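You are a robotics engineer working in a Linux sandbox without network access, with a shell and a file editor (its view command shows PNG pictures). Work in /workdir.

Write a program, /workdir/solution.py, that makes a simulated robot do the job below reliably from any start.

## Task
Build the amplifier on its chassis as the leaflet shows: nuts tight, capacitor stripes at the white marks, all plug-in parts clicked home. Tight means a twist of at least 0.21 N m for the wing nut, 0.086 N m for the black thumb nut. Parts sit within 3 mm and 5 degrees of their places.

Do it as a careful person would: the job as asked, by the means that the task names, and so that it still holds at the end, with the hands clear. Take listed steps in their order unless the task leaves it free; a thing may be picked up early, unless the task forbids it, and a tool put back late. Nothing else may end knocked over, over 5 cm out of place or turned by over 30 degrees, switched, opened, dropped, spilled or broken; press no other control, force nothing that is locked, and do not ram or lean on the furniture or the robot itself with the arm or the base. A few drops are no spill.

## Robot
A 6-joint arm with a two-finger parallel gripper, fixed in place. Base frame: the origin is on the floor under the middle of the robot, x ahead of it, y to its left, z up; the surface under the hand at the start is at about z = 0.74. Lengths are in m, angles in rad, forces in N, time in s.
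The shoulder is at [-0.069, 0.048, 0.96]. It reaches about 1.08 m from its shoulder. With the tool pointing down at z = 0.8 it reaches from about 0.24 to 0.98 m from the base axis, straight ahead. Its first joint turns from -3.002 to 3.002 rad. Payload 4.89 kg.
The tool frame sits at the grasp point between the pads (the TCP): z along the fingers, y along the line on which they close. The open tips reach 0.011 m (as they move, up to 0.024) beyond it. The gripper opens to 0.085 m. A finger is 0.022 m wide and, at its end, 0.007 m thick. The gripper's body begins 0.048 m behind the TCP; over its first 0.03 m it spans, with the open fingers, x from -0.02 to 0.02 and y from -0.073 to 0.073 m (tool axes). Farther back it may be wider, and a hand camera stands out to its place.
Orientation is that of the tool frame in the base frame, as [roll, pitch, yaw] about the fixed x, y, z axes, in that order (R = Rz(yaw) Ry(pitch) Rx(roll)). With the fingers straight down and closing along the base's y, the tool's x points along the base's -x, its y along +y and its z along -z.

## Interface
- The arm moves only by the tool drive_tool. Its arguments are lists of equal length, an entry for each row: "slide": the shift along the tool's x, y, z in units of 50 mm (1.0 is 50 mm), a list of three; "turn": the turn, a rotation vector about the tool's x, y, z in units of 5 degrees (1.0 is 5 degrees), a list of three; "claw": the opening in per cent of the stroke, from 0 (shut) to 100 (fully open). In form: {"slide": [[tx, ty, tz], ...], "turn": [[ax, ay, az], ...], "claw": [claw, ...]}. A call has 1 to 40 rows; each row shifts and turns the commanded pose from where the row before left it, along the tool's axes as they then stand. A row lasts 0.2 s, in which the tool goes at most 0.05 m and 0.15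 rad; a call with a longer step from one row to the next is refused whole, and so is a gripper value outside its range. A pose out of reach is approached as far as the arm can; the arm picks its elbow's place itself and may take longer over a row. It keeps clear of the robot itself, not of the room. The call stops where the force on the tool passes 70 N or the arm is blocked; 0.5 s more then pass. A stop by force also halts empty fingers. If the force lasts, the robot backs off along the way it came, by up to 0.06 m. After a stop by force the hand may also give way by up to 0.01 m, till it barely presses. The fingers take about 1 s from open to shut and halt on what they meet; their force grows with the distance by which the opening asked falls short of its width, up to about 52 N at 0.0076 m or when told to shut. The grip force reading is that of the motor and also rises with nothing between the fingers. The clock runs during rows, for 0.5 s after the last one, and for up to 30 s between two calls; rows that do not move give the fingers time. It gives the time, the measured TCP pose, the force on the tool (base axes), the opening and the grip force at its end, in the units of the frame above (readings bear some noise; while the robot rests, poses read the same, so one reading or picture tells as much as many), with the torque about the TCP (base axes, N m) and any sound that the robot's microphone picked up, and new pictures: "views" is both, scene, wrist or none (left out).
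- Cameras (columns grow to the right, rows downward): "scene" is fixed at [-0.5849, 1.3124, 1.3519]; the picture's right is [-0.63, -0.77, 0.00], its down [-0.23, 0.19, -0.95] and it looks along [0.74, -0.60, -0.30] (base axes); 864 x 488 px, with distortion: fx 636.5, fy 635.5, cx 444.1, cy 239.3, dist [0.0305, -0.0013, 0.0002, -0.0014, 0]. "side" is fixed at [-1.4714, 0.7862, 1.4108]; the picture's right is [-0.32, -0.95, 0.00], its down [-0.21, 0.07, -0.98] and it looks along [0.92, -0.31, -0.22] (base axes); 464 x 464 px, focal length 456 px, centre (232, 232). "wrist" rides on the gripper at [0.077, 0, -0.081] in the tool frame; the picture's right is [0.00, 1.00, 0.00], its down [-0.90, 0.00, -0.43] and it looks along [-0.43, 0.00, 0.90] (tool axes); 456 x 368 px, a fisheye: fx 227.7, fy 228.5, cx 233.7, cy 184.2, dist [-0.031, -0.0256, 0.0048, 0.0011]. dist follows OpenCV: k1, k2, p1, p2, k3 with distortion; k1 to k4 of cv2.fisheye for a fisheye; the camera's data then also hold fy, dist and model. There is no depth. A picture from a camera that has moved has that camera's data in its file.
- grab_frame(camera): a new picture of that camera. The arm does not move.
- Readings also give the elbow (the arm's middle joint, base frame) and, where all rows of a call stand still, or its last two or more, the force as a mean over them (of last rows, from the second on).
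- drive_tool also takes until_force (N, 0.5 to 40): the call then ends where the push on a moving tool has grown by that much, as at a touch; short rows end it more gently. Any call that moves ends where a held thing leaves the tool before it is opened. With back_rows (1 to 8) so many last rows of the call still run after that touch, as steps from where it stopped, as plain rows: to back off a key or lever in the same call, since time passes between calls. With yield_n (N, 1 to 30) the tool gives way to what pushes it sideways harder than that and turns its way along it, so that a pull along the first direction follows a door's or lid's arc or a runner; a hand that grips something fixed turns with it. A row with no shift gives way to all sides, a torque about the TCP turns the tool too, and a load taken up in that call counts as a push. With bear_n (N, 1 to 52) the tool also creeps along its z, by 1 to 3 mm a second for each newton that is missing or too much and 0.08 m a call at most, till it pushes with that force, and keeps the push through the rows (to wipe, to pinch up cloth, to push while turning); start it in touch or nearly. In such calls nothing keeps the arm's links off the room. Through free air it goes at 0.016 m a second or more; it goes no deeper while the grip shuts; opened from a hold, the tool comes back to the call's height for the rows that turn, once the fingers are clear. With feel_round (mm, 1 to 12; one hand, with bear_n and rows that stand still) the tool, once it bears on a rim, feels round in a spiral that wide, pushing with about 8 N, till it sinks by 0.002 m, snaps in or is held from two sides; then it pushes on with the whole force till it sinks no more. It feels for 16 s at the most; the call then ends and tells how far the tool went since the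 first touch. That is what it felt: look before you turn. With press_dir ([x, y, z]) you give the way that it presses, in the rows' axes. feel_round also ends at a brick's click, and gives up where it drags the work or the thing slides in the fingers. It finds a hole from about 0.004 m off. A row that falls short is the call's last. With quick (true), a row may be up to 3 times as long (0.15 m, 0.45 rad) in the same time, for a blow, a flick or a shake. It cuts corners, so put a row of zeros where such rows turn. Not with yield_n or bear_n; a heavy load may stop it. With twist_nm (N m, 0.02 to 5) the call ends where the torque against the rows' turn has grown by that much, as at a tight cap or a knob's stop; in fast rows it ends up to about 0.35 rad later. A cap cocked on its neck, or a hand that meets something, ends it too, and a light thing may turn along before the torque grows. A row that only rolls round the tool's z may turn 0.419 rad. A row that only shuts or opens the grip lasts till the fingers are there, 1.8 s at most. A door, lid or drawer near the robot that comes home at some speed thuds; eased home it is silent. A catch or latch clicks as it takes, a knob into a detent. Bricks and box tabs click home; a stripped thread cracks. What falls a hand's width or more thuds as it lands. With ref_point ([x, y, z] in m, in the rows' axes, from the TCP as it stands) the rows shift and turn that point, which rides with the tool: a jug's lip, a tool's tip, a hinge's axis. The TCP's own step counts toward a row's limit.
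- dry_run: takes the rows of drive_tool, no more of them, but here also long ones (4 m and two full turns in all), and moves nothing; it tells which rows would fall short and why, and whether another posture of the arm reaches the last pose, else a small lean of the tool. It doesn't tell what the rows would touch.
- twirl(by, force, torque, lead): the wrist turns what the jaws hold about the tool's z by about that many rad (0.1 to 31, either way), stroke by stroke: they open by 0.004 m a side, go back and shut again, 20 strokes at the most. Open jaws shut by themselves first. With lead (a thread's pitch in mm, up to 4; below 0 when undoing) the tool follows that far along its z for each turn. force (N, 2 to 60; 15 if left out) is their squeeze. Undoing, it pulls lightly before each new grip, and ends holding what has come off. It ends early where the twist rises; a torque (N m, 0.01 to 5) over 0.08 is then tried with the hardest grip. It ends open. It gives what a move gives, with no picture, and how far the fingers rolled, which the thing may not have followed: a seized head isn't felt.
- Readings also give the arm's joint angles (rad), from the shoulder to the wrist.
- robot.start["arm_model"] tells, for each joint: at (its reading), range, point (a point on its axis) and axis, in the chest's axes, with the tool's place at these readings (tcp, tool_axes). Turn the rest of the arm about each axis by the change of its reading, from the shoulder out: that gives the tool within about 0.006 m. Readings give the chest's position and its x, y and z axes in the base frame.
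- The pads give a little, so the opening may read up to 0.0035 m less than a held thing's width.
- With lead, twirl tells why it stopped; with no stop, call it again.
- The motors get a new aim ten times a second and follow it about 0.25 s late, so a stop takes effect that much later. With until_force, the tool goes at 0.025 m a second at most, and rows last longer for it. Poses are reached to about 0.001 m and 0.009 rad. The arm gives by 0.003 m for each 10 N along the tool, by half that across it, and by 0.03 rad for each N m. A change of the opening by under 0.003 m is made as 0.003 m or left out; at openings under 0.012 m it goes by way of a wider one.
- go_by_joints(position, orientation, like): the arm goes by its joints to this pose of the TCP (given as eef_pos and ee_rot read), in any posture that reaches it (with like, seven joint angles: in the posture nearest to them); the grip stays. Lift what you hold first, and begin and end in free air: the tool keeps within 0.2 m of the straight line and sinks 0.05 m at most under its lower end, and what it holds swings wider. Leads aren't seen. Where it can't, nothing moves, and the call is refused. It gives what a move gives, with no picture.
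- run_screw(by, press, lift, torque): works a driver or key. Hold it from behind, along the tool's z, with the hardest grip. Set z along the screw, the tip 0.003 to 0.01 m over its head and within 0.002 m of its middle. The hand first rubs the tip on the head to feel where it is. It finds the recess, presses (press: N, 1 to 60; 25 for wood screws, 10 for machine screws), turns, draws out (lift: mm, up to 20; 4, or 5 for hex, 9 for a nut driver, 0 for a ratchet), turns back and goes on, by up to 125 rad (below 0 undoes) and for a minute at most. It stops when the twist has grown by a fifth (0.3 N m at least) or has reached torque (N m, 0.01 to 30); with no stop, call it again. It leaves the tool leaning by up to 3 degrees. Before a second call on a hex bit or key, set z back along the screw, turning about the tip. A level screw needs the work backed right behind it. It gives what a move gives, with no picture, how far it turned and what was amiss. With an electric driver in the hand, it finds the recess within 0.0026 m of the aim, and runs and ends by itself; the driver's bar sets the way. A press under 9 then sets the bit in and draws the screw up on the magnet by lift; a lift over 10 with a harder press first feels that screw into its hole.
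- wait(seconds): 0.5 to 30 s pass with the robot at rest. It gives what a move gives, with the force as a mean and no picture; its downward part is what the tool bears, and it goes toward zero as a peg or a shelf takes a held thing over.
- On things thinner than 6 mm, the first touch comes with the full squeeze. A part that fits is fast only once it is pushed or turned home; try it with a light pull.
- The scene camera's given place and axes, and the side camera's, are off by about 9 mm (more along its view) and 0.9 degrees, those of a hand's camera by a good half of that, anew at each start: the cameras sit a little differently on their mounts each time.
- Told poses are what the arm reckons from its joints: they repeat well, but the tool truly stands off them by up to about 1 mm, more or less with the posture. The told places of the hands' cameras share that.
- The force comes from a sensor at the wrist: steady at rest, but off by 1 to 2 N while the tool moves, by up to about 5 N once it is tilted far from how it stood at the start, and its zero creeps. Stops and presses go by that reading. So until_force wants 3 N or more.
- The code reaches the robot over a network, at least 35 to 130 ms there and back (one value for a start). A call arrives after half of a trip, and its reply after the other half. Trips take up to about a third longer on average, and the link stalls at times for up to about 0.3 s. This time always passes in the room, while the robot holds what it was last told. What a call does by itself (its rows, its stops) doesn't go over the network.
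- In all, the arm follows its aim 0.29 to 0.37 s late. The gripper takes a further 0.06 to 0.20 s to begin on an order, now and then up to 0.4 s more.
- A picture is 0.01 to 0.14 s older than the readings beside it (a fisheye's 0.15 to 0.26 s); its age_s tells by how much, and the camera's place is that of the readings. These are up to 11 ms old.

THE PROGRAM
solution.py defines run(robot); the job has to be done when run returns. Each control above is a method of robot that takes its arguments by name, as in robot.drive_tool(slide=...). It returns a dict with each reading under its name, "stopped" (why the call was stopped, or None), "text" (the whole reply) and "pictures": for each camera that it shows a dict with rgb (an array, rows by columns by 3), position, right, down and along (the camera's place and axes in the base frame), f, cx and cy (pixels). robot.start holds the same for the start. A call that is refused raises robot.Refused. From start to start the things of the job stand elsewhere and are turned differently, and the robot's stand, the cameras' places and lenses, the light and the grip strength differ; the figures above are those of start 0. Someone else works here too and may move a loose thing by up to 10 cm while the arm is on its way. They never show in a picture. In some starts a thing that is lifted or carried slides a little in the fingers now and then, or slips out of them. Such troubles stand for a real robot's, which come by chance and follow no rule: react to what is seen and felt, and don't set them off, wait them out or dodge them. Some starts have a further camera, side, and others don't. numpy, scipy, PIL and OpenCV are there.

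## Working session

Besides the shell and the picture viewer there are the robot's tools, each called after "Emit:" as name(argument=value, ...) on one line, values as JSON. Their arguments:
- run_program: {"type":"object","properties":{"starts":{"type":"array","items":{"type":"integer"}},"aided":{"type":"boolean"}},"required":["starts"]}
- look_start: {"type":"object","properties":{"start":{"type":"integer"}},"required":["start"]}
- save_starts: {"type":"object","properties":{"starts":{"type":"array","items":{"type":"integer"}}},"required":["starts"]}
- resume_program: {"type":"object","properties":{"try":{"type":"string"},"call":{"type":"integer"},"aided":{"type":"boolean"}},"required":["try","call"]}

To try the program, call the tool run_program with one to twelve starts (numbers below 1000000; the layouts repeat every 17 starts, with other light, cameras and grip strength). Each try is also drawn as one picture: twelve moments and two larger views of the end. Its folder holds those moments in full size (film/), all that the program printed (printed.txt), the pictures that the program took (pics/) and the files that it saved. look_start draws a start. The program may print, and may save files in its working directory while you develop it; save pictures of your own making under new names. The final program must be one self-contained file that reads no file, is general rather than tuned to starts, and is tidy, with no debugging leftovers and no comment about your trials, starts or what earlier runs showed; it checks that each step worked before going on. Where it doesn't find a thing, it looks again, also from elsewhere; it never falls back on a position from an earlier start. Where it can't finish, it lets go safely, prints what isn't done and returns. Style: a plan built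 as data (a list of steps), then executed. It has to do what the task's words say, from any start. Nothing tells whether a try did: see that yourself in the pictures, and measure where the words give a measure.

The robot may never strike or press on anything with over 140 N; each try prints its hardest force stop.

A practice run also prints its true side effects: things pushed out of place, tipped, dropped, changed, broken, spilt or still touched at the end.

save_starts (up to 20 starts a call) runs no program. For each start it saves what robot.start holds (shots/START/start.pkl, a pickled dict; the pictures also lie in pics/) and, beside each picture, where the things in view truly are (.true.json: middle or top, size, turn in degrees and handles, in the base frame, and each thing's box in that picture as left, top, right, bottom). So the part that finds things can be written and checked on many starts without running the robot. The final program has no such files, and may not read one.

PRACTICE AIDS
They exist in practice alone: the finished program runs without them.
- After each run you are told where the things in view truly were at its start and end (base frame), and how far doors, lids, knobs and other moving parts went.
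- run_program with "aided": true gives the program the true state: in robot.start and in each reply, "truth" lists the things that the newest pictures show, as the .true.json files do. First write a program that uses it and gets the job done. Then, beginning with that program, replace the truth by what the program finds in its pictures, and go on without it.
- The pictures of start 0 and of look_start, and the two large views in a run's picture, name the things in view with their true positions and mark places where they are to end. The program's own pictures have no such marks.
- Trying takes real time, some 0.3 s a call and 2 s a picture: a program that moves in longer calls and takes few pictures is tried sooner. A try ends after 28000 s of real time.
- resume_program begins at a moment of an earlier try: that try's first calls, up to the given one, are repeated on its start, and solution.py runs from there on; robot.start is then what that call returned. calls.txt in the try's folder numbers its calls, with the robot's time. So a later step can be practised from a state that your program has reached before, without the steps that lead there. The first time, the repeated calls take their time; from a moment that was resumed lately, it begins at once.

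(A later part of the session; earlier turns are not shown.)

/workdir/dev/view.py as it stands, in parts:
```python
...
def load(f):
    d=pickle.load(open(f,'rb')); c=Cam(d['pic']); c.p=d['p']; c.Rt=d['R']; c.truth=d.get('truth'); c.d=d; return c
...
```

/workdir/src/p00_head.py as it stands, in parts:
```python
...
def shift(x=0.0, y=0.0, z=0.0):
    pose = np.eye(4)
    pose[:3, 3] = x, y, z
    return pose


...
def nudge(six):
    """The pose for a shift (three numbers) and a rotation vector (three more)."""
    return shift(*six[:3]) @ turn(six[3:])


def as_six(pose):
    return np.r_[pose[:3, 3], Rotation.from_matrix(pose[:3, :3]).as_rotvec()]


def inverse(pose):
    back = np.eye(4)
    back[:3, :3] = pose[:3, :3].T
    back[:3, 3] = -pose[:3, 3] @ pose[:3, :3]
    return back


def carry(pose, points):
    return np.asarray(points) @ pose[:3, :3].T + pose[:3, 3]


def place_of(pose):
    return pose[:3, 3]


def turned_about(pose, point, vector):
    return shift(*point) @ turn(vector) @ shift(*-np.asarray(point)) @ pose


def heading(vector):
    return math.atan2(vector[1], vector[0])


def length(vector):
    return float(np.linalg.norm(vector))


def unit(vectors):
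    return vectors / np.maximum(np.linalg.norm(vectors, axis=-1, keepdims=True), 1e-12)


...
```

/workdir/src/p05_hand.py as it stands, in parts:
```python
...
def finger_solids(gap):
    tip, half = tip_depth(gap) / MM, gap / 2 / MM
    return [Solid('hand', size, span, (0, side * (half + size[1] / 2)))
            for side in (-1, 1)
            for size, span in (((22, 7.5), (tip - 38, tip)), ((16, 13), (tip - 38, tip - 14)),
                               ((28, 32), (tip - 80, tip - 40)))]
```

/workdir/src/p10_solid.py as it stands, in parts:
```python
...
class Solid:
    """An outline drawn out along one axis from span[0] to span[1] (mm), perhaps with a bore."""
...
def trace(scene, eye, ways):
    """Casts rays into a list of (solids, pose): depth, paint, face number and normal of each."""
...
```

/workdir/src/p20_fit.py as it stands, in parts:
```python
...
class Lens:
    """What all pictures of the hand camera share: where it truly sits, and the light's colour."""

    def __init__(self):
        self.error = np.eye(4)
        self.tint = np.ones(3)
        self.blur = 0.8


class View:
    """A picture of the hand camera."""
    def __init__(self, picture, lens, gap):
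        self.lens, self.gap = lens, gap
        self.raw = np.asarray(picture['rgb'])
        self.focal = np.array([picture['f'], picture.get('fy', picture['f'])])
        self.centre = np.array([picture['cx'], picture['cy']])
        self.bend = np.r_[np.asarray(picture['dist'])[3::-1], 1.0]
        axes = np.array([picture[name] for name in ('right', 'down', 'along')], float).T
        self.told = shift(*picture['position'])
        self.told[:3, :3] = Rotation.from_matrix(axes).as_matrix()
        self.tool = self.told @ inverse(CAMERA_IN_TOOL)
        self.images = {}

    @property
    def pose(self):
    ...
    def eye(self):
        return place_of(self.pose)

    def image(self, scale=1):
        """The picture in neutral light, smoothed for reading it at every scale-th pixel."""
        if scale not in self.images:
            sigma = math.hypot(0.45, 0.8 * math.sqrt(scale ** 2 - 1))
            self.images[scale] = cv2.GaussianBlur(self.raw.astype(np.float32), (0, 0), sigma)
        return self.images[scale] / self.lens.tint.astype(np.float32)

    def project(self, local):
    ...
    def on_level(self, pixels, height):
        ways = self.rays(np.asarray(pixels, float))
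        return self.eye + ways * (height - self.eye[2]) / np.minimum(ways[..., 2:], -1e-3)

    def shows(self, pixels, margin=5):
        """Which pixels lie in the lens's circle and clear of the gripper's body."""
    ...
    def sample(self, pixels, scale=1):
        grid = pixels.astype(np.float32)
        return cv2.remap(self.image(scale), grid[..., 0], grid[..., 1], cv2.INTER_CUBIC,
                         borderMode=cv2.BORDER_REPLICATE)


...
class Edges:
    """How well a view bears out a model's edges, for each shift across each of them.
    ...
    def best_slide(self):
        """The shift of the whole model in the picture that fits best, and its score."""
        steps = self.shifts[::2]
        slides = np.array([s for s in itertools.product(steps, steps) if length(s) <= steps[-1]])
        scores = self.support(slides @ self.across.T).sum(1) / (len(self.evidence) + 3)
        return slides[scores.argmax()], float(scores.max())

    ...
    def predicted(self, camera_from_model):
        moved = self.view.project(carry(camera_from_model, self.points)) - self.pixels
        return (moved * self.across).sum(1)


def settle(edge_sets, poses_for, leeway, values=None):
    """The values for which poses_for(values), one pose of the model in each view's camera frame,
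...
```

View /workdir/pics/a.png

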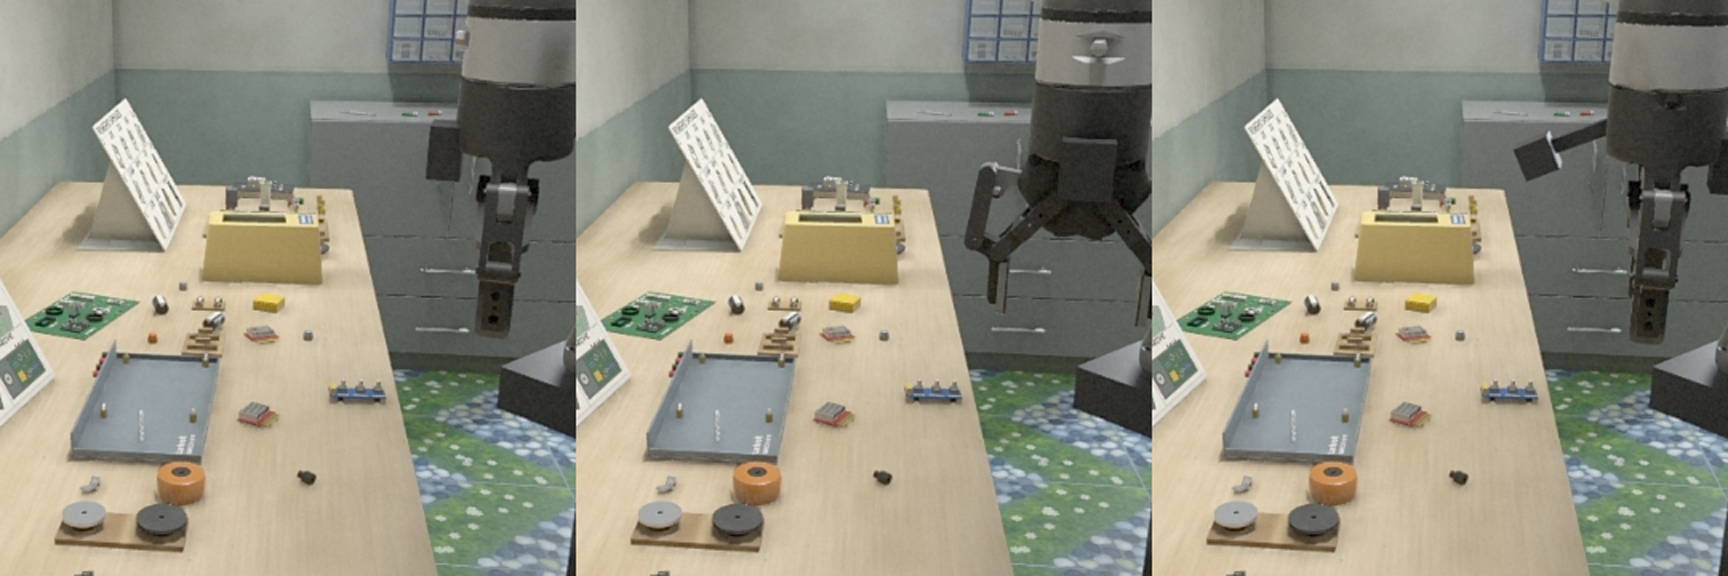

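```bash
cd /workdir; head -27 runs/007_start0/printed.txt; cat runs/007_start0/calls.txt | head -5 | cut -c1-300
```

```text
joints [ 0.3  -0.2  -0.3  -0.32  2.54 -2.41] 2.6
zero [ 0.2  -0.2  -0.2  -1.02  1.82 -2.41]
0.02 [-0.18 -0.03  0.26 -1.58 -0.11 -3.4 ]
0.02 [ 0.29  0.3   0.07  0.79 -0.77  1.36]
0.02 [ 0.76 -0.25 -0.02  4.51 -3.61  2.48]
0.02 [-0.44  0.27  0.46 -3.42 -2.36 -1.03]
0.02 [-0.23  0.17  0.23  4.68  1.35 -2.74]
0.02 [-0.07  0.58  0.78  3.04 -2.21  4.12]
0.004 [ 0.37 -0.02 -0.27 -3.42  3.82 -2.13]
0.004 [-0.14  0.3   0.36  5.95 -1.91  1.  ]
0.004 [ 0.27  0.07 -0.37  2.31  4.52 -0.34]
0.004 [ 0.21 -0.05  0.42  1.47  2.16 -0.66]
0.004 [ 0.03  0.54  0.27  2.32  1.02 -0.84]
0.004 [-0.41  0.39  0.39  0.88 -0.73  2.06]
0.0015 [-0.11  0.02  0.23  6.54  2.12 -1.94]
0.0015 [ 0.46 -0.27  0.19  4.18 -2.51  4.56]
0.0015 [ 0.4   0.11  0.22 -0.12 -0.01 -1.05]
0.0015 [ 0.26 -0.01  0.62  3.33 -0.88  0.96]
0.0015 [-0.3  -0.12 -0.22  2.92  3.76 -3.06]
0.0015 [-0.02 -0.26  0.04  4.72 -0.85  2.38]
shift only [ 0.18 -0.04 -0.02  3.6  -2.5   2.24]
shift only [ 0.24 -0.08 -0.23  4.72 -0.85  2.38]
shift only [-0.37  0.07 -0.53  4.72 -0.84  3.38]
shift only [ 0.31 -0.41 -0.29  4.72 -0.85  2.38]
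shift only [0.5  0.2  0.5  1.4  1.39 2.38]
shift only [0.14 0.16 0.16 3.06 0.27 1.38]
x [0.14 0.06 0.16 1.4  1.39 1.38] [409.4 389.6 879.4]
1 2.6 s go_by_joints
2 3.8 s drive_tool
3 5.0 s drive_tool
4 6.2 s drive_tool
5 7.4 s drive_tool
```

```bash
cd /workdir
cd src; cat > p40_arm.py <<'EOF'
# ---------------------------------------------------------------- the arm

STRAIGHT_DOWN = np.diag([-1.0, 1.0, -1.0, 1.0])
AIM_STEP = np.array([0.6 * MM] * 3 + [0.006] * 3)


def pointing_down(point, yaw, lean=0.0):
    """The tool at a point, its camera behind it as seen along yaw, its tips leaning forward."""
    return shift(*point) @ turn(yaw * Z) @ STRAIGHT_DOWN @ turn(-lean * Y)


class Kinematics:
    """The six joints, elbow up, with the lengths of the robot's own arm model."""

    def __init__(self, start):
        model = start['arm_model']
        points, axes = np.array(model['point']), np.array(model['axis'])
        side = axes[1]
        flat = points - np.outer(points @ side, side)
        self.base = points[0] + start['chest position']
        self.upper, self.fore = length(flat[3] - flat[1]), length(flat[4] - flat[3])
        self.elbow_aside, self.aside = (points[[3, 5]] - points[0]) @ side
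        self.wrist = (points[6] - points[5]) @ -axes[5]
        self.hand = (np.array(model['tcp']) - points[5]) @ axes[6]
        self.limits = np.array([r for r in model['range'] if r[0] < r[1]])

    def joints(self, pose, spare=0.03):
        """The joint angles for a pose of the tool, or None where it is out of reach."""
        along = pose[:3, 2]
        centre = place_of(pose) - self.hand * along - self.base
        if length(centre[:2]) < self.aside + 0.1:
            return None
        first = heading(centre) - math.asin(self.aside / length(centre[:2]))
        out = np.array([math.cos(first), math.sin(first), 0])
        side = np.cross(Z, out)
        axis = unit(np.cross(along, side))
        root = centre - self.wrist * axis
        far, high = root @ out, root[2]
        cosine = (far ** 2 + high ** 2 - self.upper ** 2 - self.fore ** 2) / (2 * self.upper * self.fore)
        if abs(cosine) > 0.985:
            return None
        third = math.acos(cosine)
        second = math.atan2(far, high) - math.atan2(self.fore * math.sin(third),
                                                    self.upper + self.fore * cosine)
        angles = np.array([first, second, third, second + third + math.atan2(axis[2], axis @ out),
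                           math.acos(np.clip(along @ side, -1, 1)),
                           math.atan2(along @ np.cross(pose[:3, 0], axis), -axis @ pose[:3, 0])])
        inside = (angles > self.limits[:, 0] + spare) & (angles < self.limits[:, 1] - spare)
        return angles if inside.all() else None

    def chain(self, angles):
        """The elbow, the forearm's end, both wrist joints, and the tool's pose."""
        first, second, third, fourth, fifth, sixth = angles
        out = np.array([math.cos(first), math.sin(first), 0])
        side = np.cross(Z, out)
        elbow = (self.base + self.elbow_aside * side
                 + self.upper * (math.sin(second) * out + math.cos(second) * Z))
        end = elbow + self.fore * (math.sin(second + third) * out + math.cos(second + third) * Z)
        root = end + (self.aside - self.elbow_aside) * side
        pitch = fourth - second - third
        axis = math.cos(pitch) * out + math.sin(pitch) * Z
        centre = root + self.wrist * axis
        along = math.cos(fifth) * side + math.sin(fifth) * np.cross(side, axis)
        across = -math.cos(sixth) * axis - math.sin(sixth) * np.cross(along, axis)
        pose = shift(*(centre + self.hand * along))
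        pose[:3, :3] = np.array([across, np.cross(along, across), along]).T
        return np.array([elbow, end, root, centre]), pose

    def between(self, start, goal):
        """Poses of the tool on the way by the joints from one pose to another."""
        first, last = self.joints(start, -0.2), self.joints(goal, -0.2)
        if first is None or last is None:
            return [goal]
        count = 1 + int(np.abs((last - first) / [0.05, 0.06, 0.1, 0.13, 0.13, 0.13]).max())
        return [self.chain(first + (last - first) * k / count)[1] for k in range(1, count)] + [goal]


class Arm:
    """Drives the tool through poses in the base frame and keeps the newest readings."""

    def __init__(self, robot):
        self.robot = robot
        self.kinematics = Kinematics(robot.start)
        self.lens = Lens()
        self.heard = ''
        self.note(robot.start)
        self.aim = self.pose
        self.claw = min(100.0, 100 * self.gap / STROKE)

    def note(self, reply):
        self.reply = reply
        self.pose = shift(*reply['eef_pos'])
        self.pose[:3, :3] = Rotation.from_euler('xyz', reply['ee_rot']).as_matrix()
        self.gap = reply['finger_gap']
        self.force = np.array(reply.get('mean force', reply['ft_force']))
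        self.stopped = reply['stopped']

    def follow(self, poses, pace=0.045, rest=0, loaded=False, **options):
        """Goes through the poses by at most pace per row, then rests for some rows.

        Returns whether it got through. The rows count from the commanded pose, which the tool
        follows only to a step; unless it is loaded, the readings correct what is known of it.
        """
        rows, last = [], self.aim
        for pose in poses:
            move = as_six(inverse(last) @ pose)
            count = 1 + int(max(length(move[:3]) / pace, length(move[3:]) / (3.1 * pace)))
            stations = [last @ nudge(move * k / count) for k in range(count + 1)]
            rows += [as_six(inverse(a) @ b) for a, b in zip(stations, stations[1:])]
            last = pose
        rows = np.array(rows + [np.zeros(6)] * rest)
        for first in range(0, len(rows), 40):
            some = rows[first:first + 40]
            self.note(self.robot.drive_tool(slide=(some[:, :3] / 0.05).tolist(),
                                            turn=(some[:, 3:] / (5 * DEG)).tolist(),
                                            claw=[self.claw] * len(some), views='none', **options))
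            if self.stopped:
                self.aim = self.pose
                return False
        self.aim = self.pose if 'bear_n' in options or 'yield_n' in options else last
        if rest and not loaded:
            self.aim = self.pose @ nudge(np.clip(as_six(inverse(self.pose) @ self.aim),
                                                 -AIM_STEP, AIM_STEP))
        return True

    def grip(self, gap):
        self.claw = float(np.clip(100 * gap / STROKE, 0, 100))
        self.follow([], rest=1, loaded=True)

    def look(self):
        return View(self.robot.grab_frame(camera='wrist')['pictures']['wrist'], self.lens, self.gap)
EOF
cat > p30_models.py <<'EOF'
# ---------------------------------------------------------------- the kit (millimetres)

STUDS = [(x, y) for x in (-96, 96) for y in (-61, 61)]
BOARD_X, BOLT_X = 47, -118

CHASSIS = [
    Solid('chassis', (323, 163), (4, 8), sharp=False),
    Solid('chassis', (324, 3), (4, 39.5), (0, 80.5)),
    Solid('chassis', (324, 3), (4, 17.5), (0, -80.5)),
    *[Solid('chassis', (3, 158), (4, 17.5), (x, 0)) for x in (-160.5, 160.5)],
    *[Solid('brass', 9.4, (8, 20), (BOARD_X + x, y)) for x, y in STUDS],
    *[Solid('steel', 3.5, (20, 28), (BOARD_X + x, y)) for x, y in STUDS],
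    Solid('steel', 4.2, (8, 53), (BOLT_X, 0)),
    *[Solid(paint, 9.8, (82, 94), (27.6, 50 + 24 * k), axis=1)
      for k, paint in enumerate(('red', 'black', 'red', 'black'))],
]
EOF
cd ../dev; cat > t.py <<'EOF'
from lib import *
import glob
for s in (0,3):
    d=pickle.load(open(f'/workdir/shots/{s}/start.pkl','rb')); K=Kinematics(d); print(vars(K))
    P=shift(*d['eef_pos']); P[:3,:3]=Rotation.from_euler('xyz',d['ee_rot']).as_matrix()
    q=K.joints(P); print(q,d['joint angles'],as_six(inverse(K.chain(q)[1])@P))
P=pointing_down([0.5127,0.7909,0.8251],0); P[:3,:3]=Rotation.from_euler('xyz',[3.14,.738,-2.536]).as_matrix(); print(K.joints(P),[0.967, 1.04, 0.0, 1.178, 2.923, 1.808, 0.272],as_six(inverse(K.chain(K.joints(P))[1])@P))
def wood(rgb):
    p=cv2.blur(rgb,(3,3))[:260:3,::3].reshape(-1,3).astype(float)+1; r,g,b=p.T
    m=(g/r>.7)&(g/r<1)&(b/g>.5)&(b/g<.93)&(r>60); p=p[m]; p=p[p[:,0]>np.median(p[:,0])*.9]
    c=np.median(p,0); return c,(c[1]/c[0]).round(3),(c[2]/c[1]).round(3),m.mean().round(2)
for s in range(17):
    d=pickle.load(open(f'/workdir/shots/{s}/start.pkl','rb')); print(s,wood(d['pictures']['wrist']['rgb']))
for f in ('b_6','b_a','c_a','c_t0','c_5'): print(f,wood(pickle.load(open(f'/workdir/runs/005_start0/{f}.pkl','rb'))['pic']['rgb']))
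for f in ('cover_0','cover_2','ring_1','relay_0'): print(f,wood(pickle.load(open(f'/workdir/runs/004_start0/{f}.pkl','rb'))['pic']['rgb']))
EOF
python3 t.py
```

```text
{'base': array([0.0601, 0.0002, 0.9598]), 'upper': 0.4250360678758831, 'fore': 0.39208388132375394, 'elbow_aside': np.float64(0.006961649999999997), 'aside': np.float64(0.13397695999999998), 'wrist': np.float64(0.10002709000000001), 'hand': np.float64(0.24202347999999999), 'limits': array([[-2.9671,  2.9671],
       [-1.6581,  1.9548],
       [ 0.0349,  2.8623],
       [-1.1519,  4.7648],
       [-2.9671,  2.9671],
       [-3.0543,  3.0543]])}
[1.2132 0.0385 1.8837 1.9221 1.5687 1.2188] [1.213, 0.04, 0.0, 1.883, 1.922, 1.569, 1.218] [ 0.  0.  0. -0. -0. -0.]
{'base': array([ 0.0602, -0.0001,  0.96  ]), 'upper': 0.424990430660978, 'fore': 0.3921063610603672, 'elbow_aside': np.float64(0.007005959999999999), 'aside': np.float64(0.13399508000000002), 'wrist': np.float64(0.09994672), 'hand': np.float64(0.24196594999999999), 'limits': array([[-2.9671,  2.9671],
       [-1.6581,  1.9548],
       [ 0.0349,  2.8623],
       [-1.1519,  4.7648],
       [-2.9671,  2.9671],
       [-3.0543,  3.0543]])}
[-0.7005  0.1889  1.6158  1.8057  1.572  -0.7021] [-0.702, 0.188, 0.0, 1.616, 1.806, 1.573, -0.702] [ 0.  0. -0. -0. -0. -0.]
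[0.9668 1.0395 1.1773 2.9221 1.8093 0.2724] [0.967, 1.04, 0.0, 1.178, 2.923, 1.808, 0.272] [ 0.  0.  0.  0. -0. -0.]
0 (array([204., 173., 132.]), np.float64(0.848), np.float64(0.763), np.float64(0.52))
1 (array([183. , 165. , 138.5]), np.float64(0.902), np.float64(0.839), np.float64(0.47))
2 (array([244., 203., 154.]), np.float64(0.832), np.float64(0.759), np.float64(0.58))
3 (array([178., 157., 115.]), np.float64(0.882), np.float64(0.732), np.float64(0.7))
4 (array([169., 152., 128.]), np.float64(0.899), np.float64(0.842), np.float64(0.38))
5 (array([194., 170., 136.]), np.float64(0.876), np.float64(0.8), np.float64(0.56))
6 (array([175., 147., 105.]), np.float64(0.84), np.float64(0.714), np.float64(0.57))
7 (array([191., 153., 112.]), np.float64(0.801), np.float64(0.732), np.float64(0.53))
8 (array([202., 176., 143.]), np.float64(0.871), np.float64(0.812), np.float64(0.57))
9 (array([193., 163., 125.]), np.float64(0.845), np.float64(0.767), np.float64(0.4))
10 (array([198., 180., 140.]), np.float64(0.909), np.float64(0.778), np.float64(0.56))
11 (array([179., 145., 110.]), np.float64(0.81), np.float64(0.759), np.float64(0.63))
12 (array([145., 120.,  88.]), np.float64(0.828), np.float64(0.733), np.float64(0.66))
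13 (array([190., 164., 130.]), np.float64(0.863), np.float64(0.793), np.float64(0.58))
14 (array([206., 184., 146.]), np.float64(0.893), np.float64(0.793), np.float64(0.59))
15 (array([222., 196., 149.]), np.float64(0.883), np.float64(0.76), np.float64(0.59))
16 (array([200., 177., 146.]), np.float64(0.885), np.float64(0.825), np.float64(0.74))
b_6 (array([185., 159., 121.]), np.float64(0.859), np.float64(0.761), np.float64(0.6))
b_a (array([188., 161., 124.]), np.float64(0.856), np.float64(0.77), np.float64(0.68))
c_a (array([195., 167., 128.]), np.float64(0.856), np.float64(0.766), np.float64(0.6))
c_t0 (array([228., 196., 152.]), np.float64(0.86), np.float64(0.776), np.float64(0.19))
c_5 (array([189., 163., 125.]), np.float64(0.862), np.float64(0.767), np.float64(0.35))
cover_0 (array([184., 158., 119.]), np.float64(0.859), np.float64(0.753), np.float64(0.8))
cover_2 (array([200., 172., 132.]), np.float64(0.86), np.float64(0.767), np.float64(0.83))
ring_1 (array([177., 151., 116.]), np.float64(0.853), np.float64(0.768), np.float64(0.76))
relay_0 (array([188., 160., 122.]), np.float64(0.851), np.float64(0.762), np.float64(0.76))
```

```bash
cd /workdir/src; python3 - <<'EOF'
s=open('p20_fit.py').read()
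s=s.replace('''    """What all pictures of the hand camera share: where it truly sits, and the light's colour."""

    def __init__(self):
        self.error = np.eye(4)
        self.tint = np.ones(3)
''','''    """What all pictures of the hand camera share: how far it sits off its told place."""

    def __init__(self):
        self.error = np.eye(4)
''')
s=s.replace('''        self.images = {}

''','''        self.tint = self.bench_colour() / COLOURS[BENCH]
        self.images = {}

    def bench_colour(self):
        """How the lit wood of the bench comes out in this picture."""
        colours = cv2.blur(self.raw, (3, 3))[:260:3, ::3].reshape(-1, 3) + 1.0
        red, green, blue = colours.T
        wood = colours[(red > 60) & (np.abs(green / red - 0.85) < 0.13)
                       & (np.abs(blue / green - 0.76) < 0.16)]
        if len(wood) < 100:
            return COLOURS[BENCH]
        return np.median(wood[wood[:, 0] > 0.9 * np.median(wood[:, 0])], axis=0)

''',1)
s=s.replace('''            self.images[scale] = cv2.GaussianBlur(self.raw.astype(np.float32), (0, 0), sigma)
        return self.images[scale] / self.lens.tint.astype(np.float32)
''','''            self.images[scale] = cv2.GaussianBlur(np.float32(self.raw / self.tint), (0, 0), sigma)
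        return self.images[scale]
''')
s+='''

def moved(pose, values, pivot):
    """The pose, shifted and turned about a point by six values in the base's axes."""
    return shift(*values[:3]) @ turned_about(pose, pivot, values[3:])


def middle_of(solids):
    corners = np.vstack([solid.corners for solid in solids])
    return (corners.min(0) + corners.max(0)) / 2


ON_LEVEL = (0.01, 0.01, 1e-6, 1e-6, 1e-6, 0.3)
COARSE_TO_FINE = ((2, 3), (1, 3), (1, 2))


def fit_pose(views, solids, pose, leeway=ON_LEVEL, around=(), stages=COARSE_TO_FINE):
    """The pose near the given one that fits the views best, and its score from -1 to 1."""
    pivot, values = carry(pose, middle_of(solids)), np.zeros(6)

    def poses_for(trial):
        return [inverse(view.pose) @ moved(pose, trial, pivot) for view in views]

    for scale, reach in stages:
        edges = [Edges(view, solids, moved(pose, values, pivot), around, scale, reach)
                 for view in views]
        values = settle(edges, poses_for, leeway, values)
    support = np.concatenate([e.support(e.predicted(p)) for e, p in zip(edges, poses_for(values))])
    return moved(pose, values, pivot), float(support.sum() / (len(support) + 3))


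def slid_into_place(view, solids, pose, around=(), scale=2, reach=5):
    """The pose after the level shift that fits the view best, and its score."""
    slide, score = Edges(view, solids, pose, around, scale, reach, spacing=2.5).best_slide()
    middle = carry(pose, middle_of(solids))
    return shift(*view.on_level(view.pixels(middle) + slide, middle[2]) - middle) @ pose, score


def fit_lens(lens, sightings):
    """Finds where the camera truly sits from (views, solids, pose) of things that stand still.

    Returns the things' poses.
    """
    poses = [pose for _, _, pose in sightings]
    leeway = [0.005] * 3 + [0.02] * 3 + [0.01, 0.01, 0.005, 0.003, 0.003, 0.1] * len(poses)
    pairs = [(k, view) for k, (views, _, _) in enumerate(sightings) for view in views]
    for scale, reach in ((2, 4), (1.5, 3), (1, 3), (1, 2)):
        def things(trial):
            return [moved(pose, trial[6 * k + 6:6 * k + 12], place_of(pose))
                    for k, pose in enumerate(poses)]

        def poses_for(trial):
            placed, error = things(trial), lens.error @ nudge(trial[:6])
            return [inverse(view.told @ error) @ placed[k] for k, view in pairs]

        values = settle([Edges(view, sightings[k][1], poses[k], (), scale, reach, spacing=5)
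                         for k, view in pairs], poses_for, leeway)
        poses, lens.error = things(values), lens.error @ nudge(values[:6])
    return poses
'''
open('p20_fit.py','w').write(s)
EOF
cat > p50_find.py <<'EOF'
# ---------------------------------------------------------------- finding the chassis

BENCH_HEIGHT = 0.74
HIGH = 1.07


def from_above(view, frame, half, pitch):
    """The view redrawn on the plane of a frame: colours, what it shows, and the cells' places."""
    xs, ys = (np.arange(-h, h, pitch) for h in half)
    cells = carry(frame, np.stack([*np.meshgrid(xs, ys), np.zeros((len(ys), len(xs)))], -1))
    pixels = view.pixels(cells)
    ways = unit(cells - view.eye).reshape(-1, 3)
    hidden = trace([(finger_solids(view.gap), view.tool)], view.eye, ways)[1] == HAND
    hidden = cv2.dilate(np.uint8(hidden.reshape(cells.shape[:2])), np.ones((7, 7))) > 0
    return view.sample(pixels), view.shows(pixels) & ~hidden, cells


def chassis_guesses(view):
    """Poses of the chassis that the blue-grey patches of a view suggest, the largest first."""
    below = shift(*view.eye[:2], BENCH_HEIGHT + 0.012)
    colours, shown, cells = from_above(view, below, (0.6, 0.6), 4 * MM)
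    red, green, blue = colours.transpose(2, 0, 1) + 1
    mask = shown & (np.abs(green / red - 1.15) < 0.12) & (np.abs(blue / green - 1.1) < 0.1)
    mask = cv2.morphologyEx(np.uint8(mask), cv2.MORPH_OPEN, np.ones((5, 5)))
    count, labels, stats, _ = cv2.connectedComponentsWithStats(mask)
    for k in sorted(range(1, count), key=lambda k: -stats[k, cv2.CC_STAT_AREA])[:2]:
        if stats[k, cv2.CC_STAT_AREA] * (4 * MM) ** 2 > 0.012:
            centre, sides, angle = cv2.minAreaRect(np.float32(cells[labels == k][:, :2] / MM))
            yield (shift(centre[0] * MM, centre[1] * MM, BENCH_HEIGHT)
                   @ turn((angle + 90 * (sides[0] < sides[1])) * DEG * Z))


def fit_chassis(view, guess):
    stages = ((4, 5), (3, 4), (2, 3))
    return max((fit_pose([view], CHASSIS, guess @ turn(yaw * Z), (0.03, 0.03) + ON_LEVEL[2:], (),
                         stages) for yaw in (0, math.pi)), key=lambda fit: fit[1])
EOF
cd ..; cat > dev/exp.py <<'EOF'
from lib import *
def keep(v,name,**k):
    pic=dict(rgb=v.raw,position=place_of(v.told),right=v.told[:3,0],down=v.told[:3,1],along=v.told[:3,2],f=v.focal[0],fy=v.focal[1],cx=v.centre[0],cy=v.centre[1],dist=v.bend[3::-1])
    pickle.dump(dict(pic=pic,gap=v.gap,**k),open(name+'.pkl','wb'))
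def go(a,P,rest=2,**k):
    if a.kinematics.joints(P) is None: print('unreachable',place_of(P)); return False
    return a.follow(a.kinematics.between(a.aim,P),rest=rest,**k)
def over(pt,h,yaw,lean=0,back=0.0):
    "camera h above pt"
    P=pointing_down([0,0,0],yaw,lean); return shift(*(np.array(pt)+[0,0,h]-back*np.array([np.cos(yaw),np.sin(yaw),0])-carry(P,place_of(CAMERA_IN_TOOL))))@P
def find_chassis(a):
    a.follow([shift(0,0,HIGH-a.pose[2,3])@a.pose])
    for az in (35,-15,80,-60):
        go(a,pointing_down([.06+.5*np.cos(az*DEG),.5*np.sin(az*DEG),HIGH],az*DEG)); v=a.look()
        for g in chassis_guesses(v):
            az2=heading(place_of(g)); go(a,over(place_of(g),.4,az2,0,.08)); v2=a.look()
            for g2 in chassis_guesses(v2):
                P,s=fit_chassis(v2,g2); print('chassis',az,as_six(P),s)
                if s>.2: return P,v2
def calibrate(a,C,v0):
    yaw=heading(C[:3,1]); V=[v0]
    for x,y,h,dy,lean in ((0,-.02,.2,0,0),(.07,0,.17,1.5,0),(-.07,0,.17,-1.5,0),(0,-.13,.15,0,.5),(0.0,0,.19,2.2,-.3),(0,0,.19,-2.2,-.3)):
        P=over(carry(C,[x,y,0]),h,yaw+dy,lean,.03)
        if go(a,P): V.append(a.look())
    C,=fit_lens(a.lens,[(V,CHASSIS,C)]); print('mount',as_six(a.lens.error),'chassis',as_six(C),[round(Edges(v,CHASSIS,C).score(),2) for v in V])
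    return C,V
EOF
cat > solution.py <<'EOF'
import sys; sys.path.insert(0,'/workdir/dev')
from exp import *
def run(robot):
    a=Arm(robot); C,v=find_chassis(a); C,V=calibrate(a,C,v)
    for i,v in enumerate(V): keep(v,f'cal{i}')
    pickle.dump((C,a.lens.error),open('cal.pkl','wb'))
    a.follow([shift(0,0,1.0-a.pose[2,3])@a.pose])
    truth={}
    for i,(x,y) in enumerate([(-.4,-.15),(-.15,-.17),(.1,-.17),(.35,-.17),(.55,-.15),(.5,.08),(.3,.08),(0,0.02),(-.35,.05)]):
        p=carry(C,[x,y,0]); P=over(p,.33,heading(C[:3,1]))
        while a.kinematics.joints(P) is None and length(p[:2])>.5: p[:2]*=.98; P=over(p,.33,heading(C[:3,1]))
        if go(a,P):
            o=robot.grab_frame(camera='wrist'); keep(View(o['pictures']['wrist'],a.lens,a.gap),f'sv{i}')
            for t in o['truth']: truth[(t['name'],tuple(t['centre']))]=t
    pickle.dump(list(truth.values()),open('truth.pkl','wb')); print(len(truth))
EOF
```

```text
(no output)
```

Emit:
run_program(starts=[0,3], aided=true)

```text
start 0: the program ran to its end; ended at 89 s after 42 calls; force stops 0; side effects: none; picture: runs/008_start0/film.png
truly, at the start (base frame, m): rubber pad middle [0.188, 0.711, 0.762], turned -45.0 degrees; ring transformer middle [0.245, 0.638, 0.755], turned -162.0 degrees; clamp disc middle [0.249, 0.772, 0.762], turned -45.0 degrees; green main board middle [0.842, 0.391, 0.753], turned -62.0 degrees; wing nut middle [0.322, 0.713, 0.746], turned 117.0 degrees; black thumb nut middle [0.174, 0.502, 0.748], turned 6.0 degrees; black thumb nut middle [0.165, 0.828, 0.748], turned 57.0 degrees; yellow fuse cover middle [0.662, 0.101, 0.749], turned 117.0 degrees; blue relay middle [0.267, 0.927, 0.746], turned -96.0 degrees; striped capacitor middle [0.643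, 0.248, 0.752], turned 25.0 degrees; striped capacitor middle [0.765, 0.268, 0.752], turned -144.0 degrees; red amplifier card middle [0.336, 0.428, 0.747], turned 20.0 degrees; red amplifier card middle [0.557, 0.215, 0.747], turned -19.0 degrees; blue control board middle [0.298, 0.273, 0.755], turned -132.0 degrees; grey ribbed knob middle [0.838, 0.158, 0.748], turned 65.0 degrees; grey ribbed knob middle [0.508, 0.158, 0.748], turned -86.0 degrees
truly, at the end (base frame, m): rubber pad middle [0.188, 0.711, 0.762], turned -45.0 degrees; ring transformer middle [0.245, 0.638, 0.755], turned -162.0 degrees; clamp disc middle [0.249, 0.772, 0.762], turned -45.0 degrees; green main board middle [0.842, 0.391, 0.753], turned -62.0 degrees; wing nut middle [0.322, 0.713, 0.746], turned 117.0 degrees; black thumb nut middle [0.174, 0.502, 0.748], turned 6.0 degrees; black thumb nut middle [0.165, 0.828, 0.748], turned 57.0 degrees; yellow fuse cover middle [0.662, 0.101, 0.749], turned 117.0 degrees; blue relay middle [0.267, 0.927, 0.746], turned -96.0 degrees; striped capacitor middle [0.643, 0.248, 0.752], turned 25.0 degrees; striped capacitor middle [0.765, 0.268, 0.752], turned -144.0 degrees; red amplifier card middle [0.336, 0.428, 0.747], turned 20.0 degrees; red amplifier card middle [0.557, 0.215, 0.747], turned -19.0 degrees; blue control board middle [0.298, 0.273, 0.755], turned -132.0 degrees; grey ribbed knob middle [0.838, 0.158, 0.748], turned 65.0 degrees; grey ribbed knob middle [0.508, 0.158, 0.748], turned -86.0 degrees
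chassis 35 [ 0.4819  0.4862  0.74   -0.      0.     -0.796 ] -0.25973365011577165
chassis 80 [ 0.4478  0.5212  0.74    0.      0.     -0.7956] 0.8557564307802701
mount [-0.0017  0.001   0.004  -0.0006  0.0013 -0.0106] chassis [ 0.4515  0.5217  0.7391 -0.0051  0.0031 -0.786 ] [0.6, 0.67, 0.66, 0.49, 0.54, 0.73, 0.7]
18

start 3: the program ran to its end; ended at 77 s after 37 calls; force stops 0; side effects: none; picture: runs/008_start3/film.png
truly, at the start (base frame, m): rubber pad middle [0.489, 0.307, 0.762], turned -111.0 degrees; ring transformer middle [0.647, 0.182, 0.755], turned -93.0 degrees; clamp disc middle [0.57, 0.276, 0.762], turned -111.0 degrees; green main board middle [0.736, -0.478, 0.753], turned 89.0 degrees; wing nut middle [0.484, 0.179, 0.746], turned 107.0 degrees; black thumb nut middle [0.315, 0.367, 0.748], turned -108.0 degrees; black thumb nut middle [0.392, 0.389, 0.748], turned 93.0 degrees; white ceramic fuse middle [0.346, -0.523, 0.753], turned -51.0 degrees; white ceramic fuse middle [0.371, -0.503, 0.753], turned -51.0 degrees; yellow fuse cover middle [0.616, -0.277, 0.749], turned 13.0 degrees; blue relay middle [0.356, 0.182, 0.746], turned 15.0 degrees; striped capacitor middle [0.424, -0.391, 0.752], turned 122.0 degrees; striped capacitor middle [0.717, -0.24, 0.752], turned 43.0 degrees; red amplifier card middle [0.4, -0.124, 0.747], turned -25.0 degrees; red amplifier card middle [0.384, -0.205, 0.747], turned -110.0 degrees; blue control board middle [0.565, -0.468, 0.755], turned -77.0 degrees
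truly, at the end (base frame, m): rubber pad middle [0.489, 0.307, 0.762], turned -111.0 degrees; ring transformer middle [0.647, 0.182, 0.755], turned -93.0 degrees; clamp disc middle [0.57, 0.276, 0.762], turned -111.0 degrees; green main board middle [0.736, -0.478, 0.753], turned 89.0 degrees; wing nut middle [0.484, 0.179, 0.746], turned 107.0 degrees; black thumb nut middle [0.315, 0.367, 0.748], turned -108.0 degrees; black thumb nut middle [0.392, 0.389, 0.748], turned 93.0 degrees; yellow fuse cover middle [0.616, -0.277, 0.749], turned 13.0 degrees; blue relay middle [0.356, 0.182, 0.746], turned 15.0 degrees; striped capacitor middle [0.424, -0.391, 0.752], turned 122.0 degrees; striped capacitor middle [0.717, -0.24, 0.752], turned 43.0 degrees; red amplifier card middle [0.4, -0.124, 0.747], turned -25.0 degrees; red amplifier card middle [0.384, -0.205, 0.747], turned -110.0 degrees; blue control board middle [0.565, -0.468, 0.755], turned -77.0 degrees; grey ribbed knob middle [0.532, -0.396, 0.748], turned 143.0 degrees; stereo amplifier leaflet middle [0.802, 0.114, 0.873], turned -91.0 degrees
chassis 35 [ 0.546  -0.0483  0.74    0.      0.     -1.5678] 0.24851341108917435
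mount [-0.0021 -0.0023 -0.0109  0.0014 -0.0027  0.0103] chassis [ 0.5395 -0.0503  0.7396  0.0003  0.0008 -1.5756] [0.5, 0.68, 0.74, 0.55, 0.48, 0.67, 0.72]
20
```

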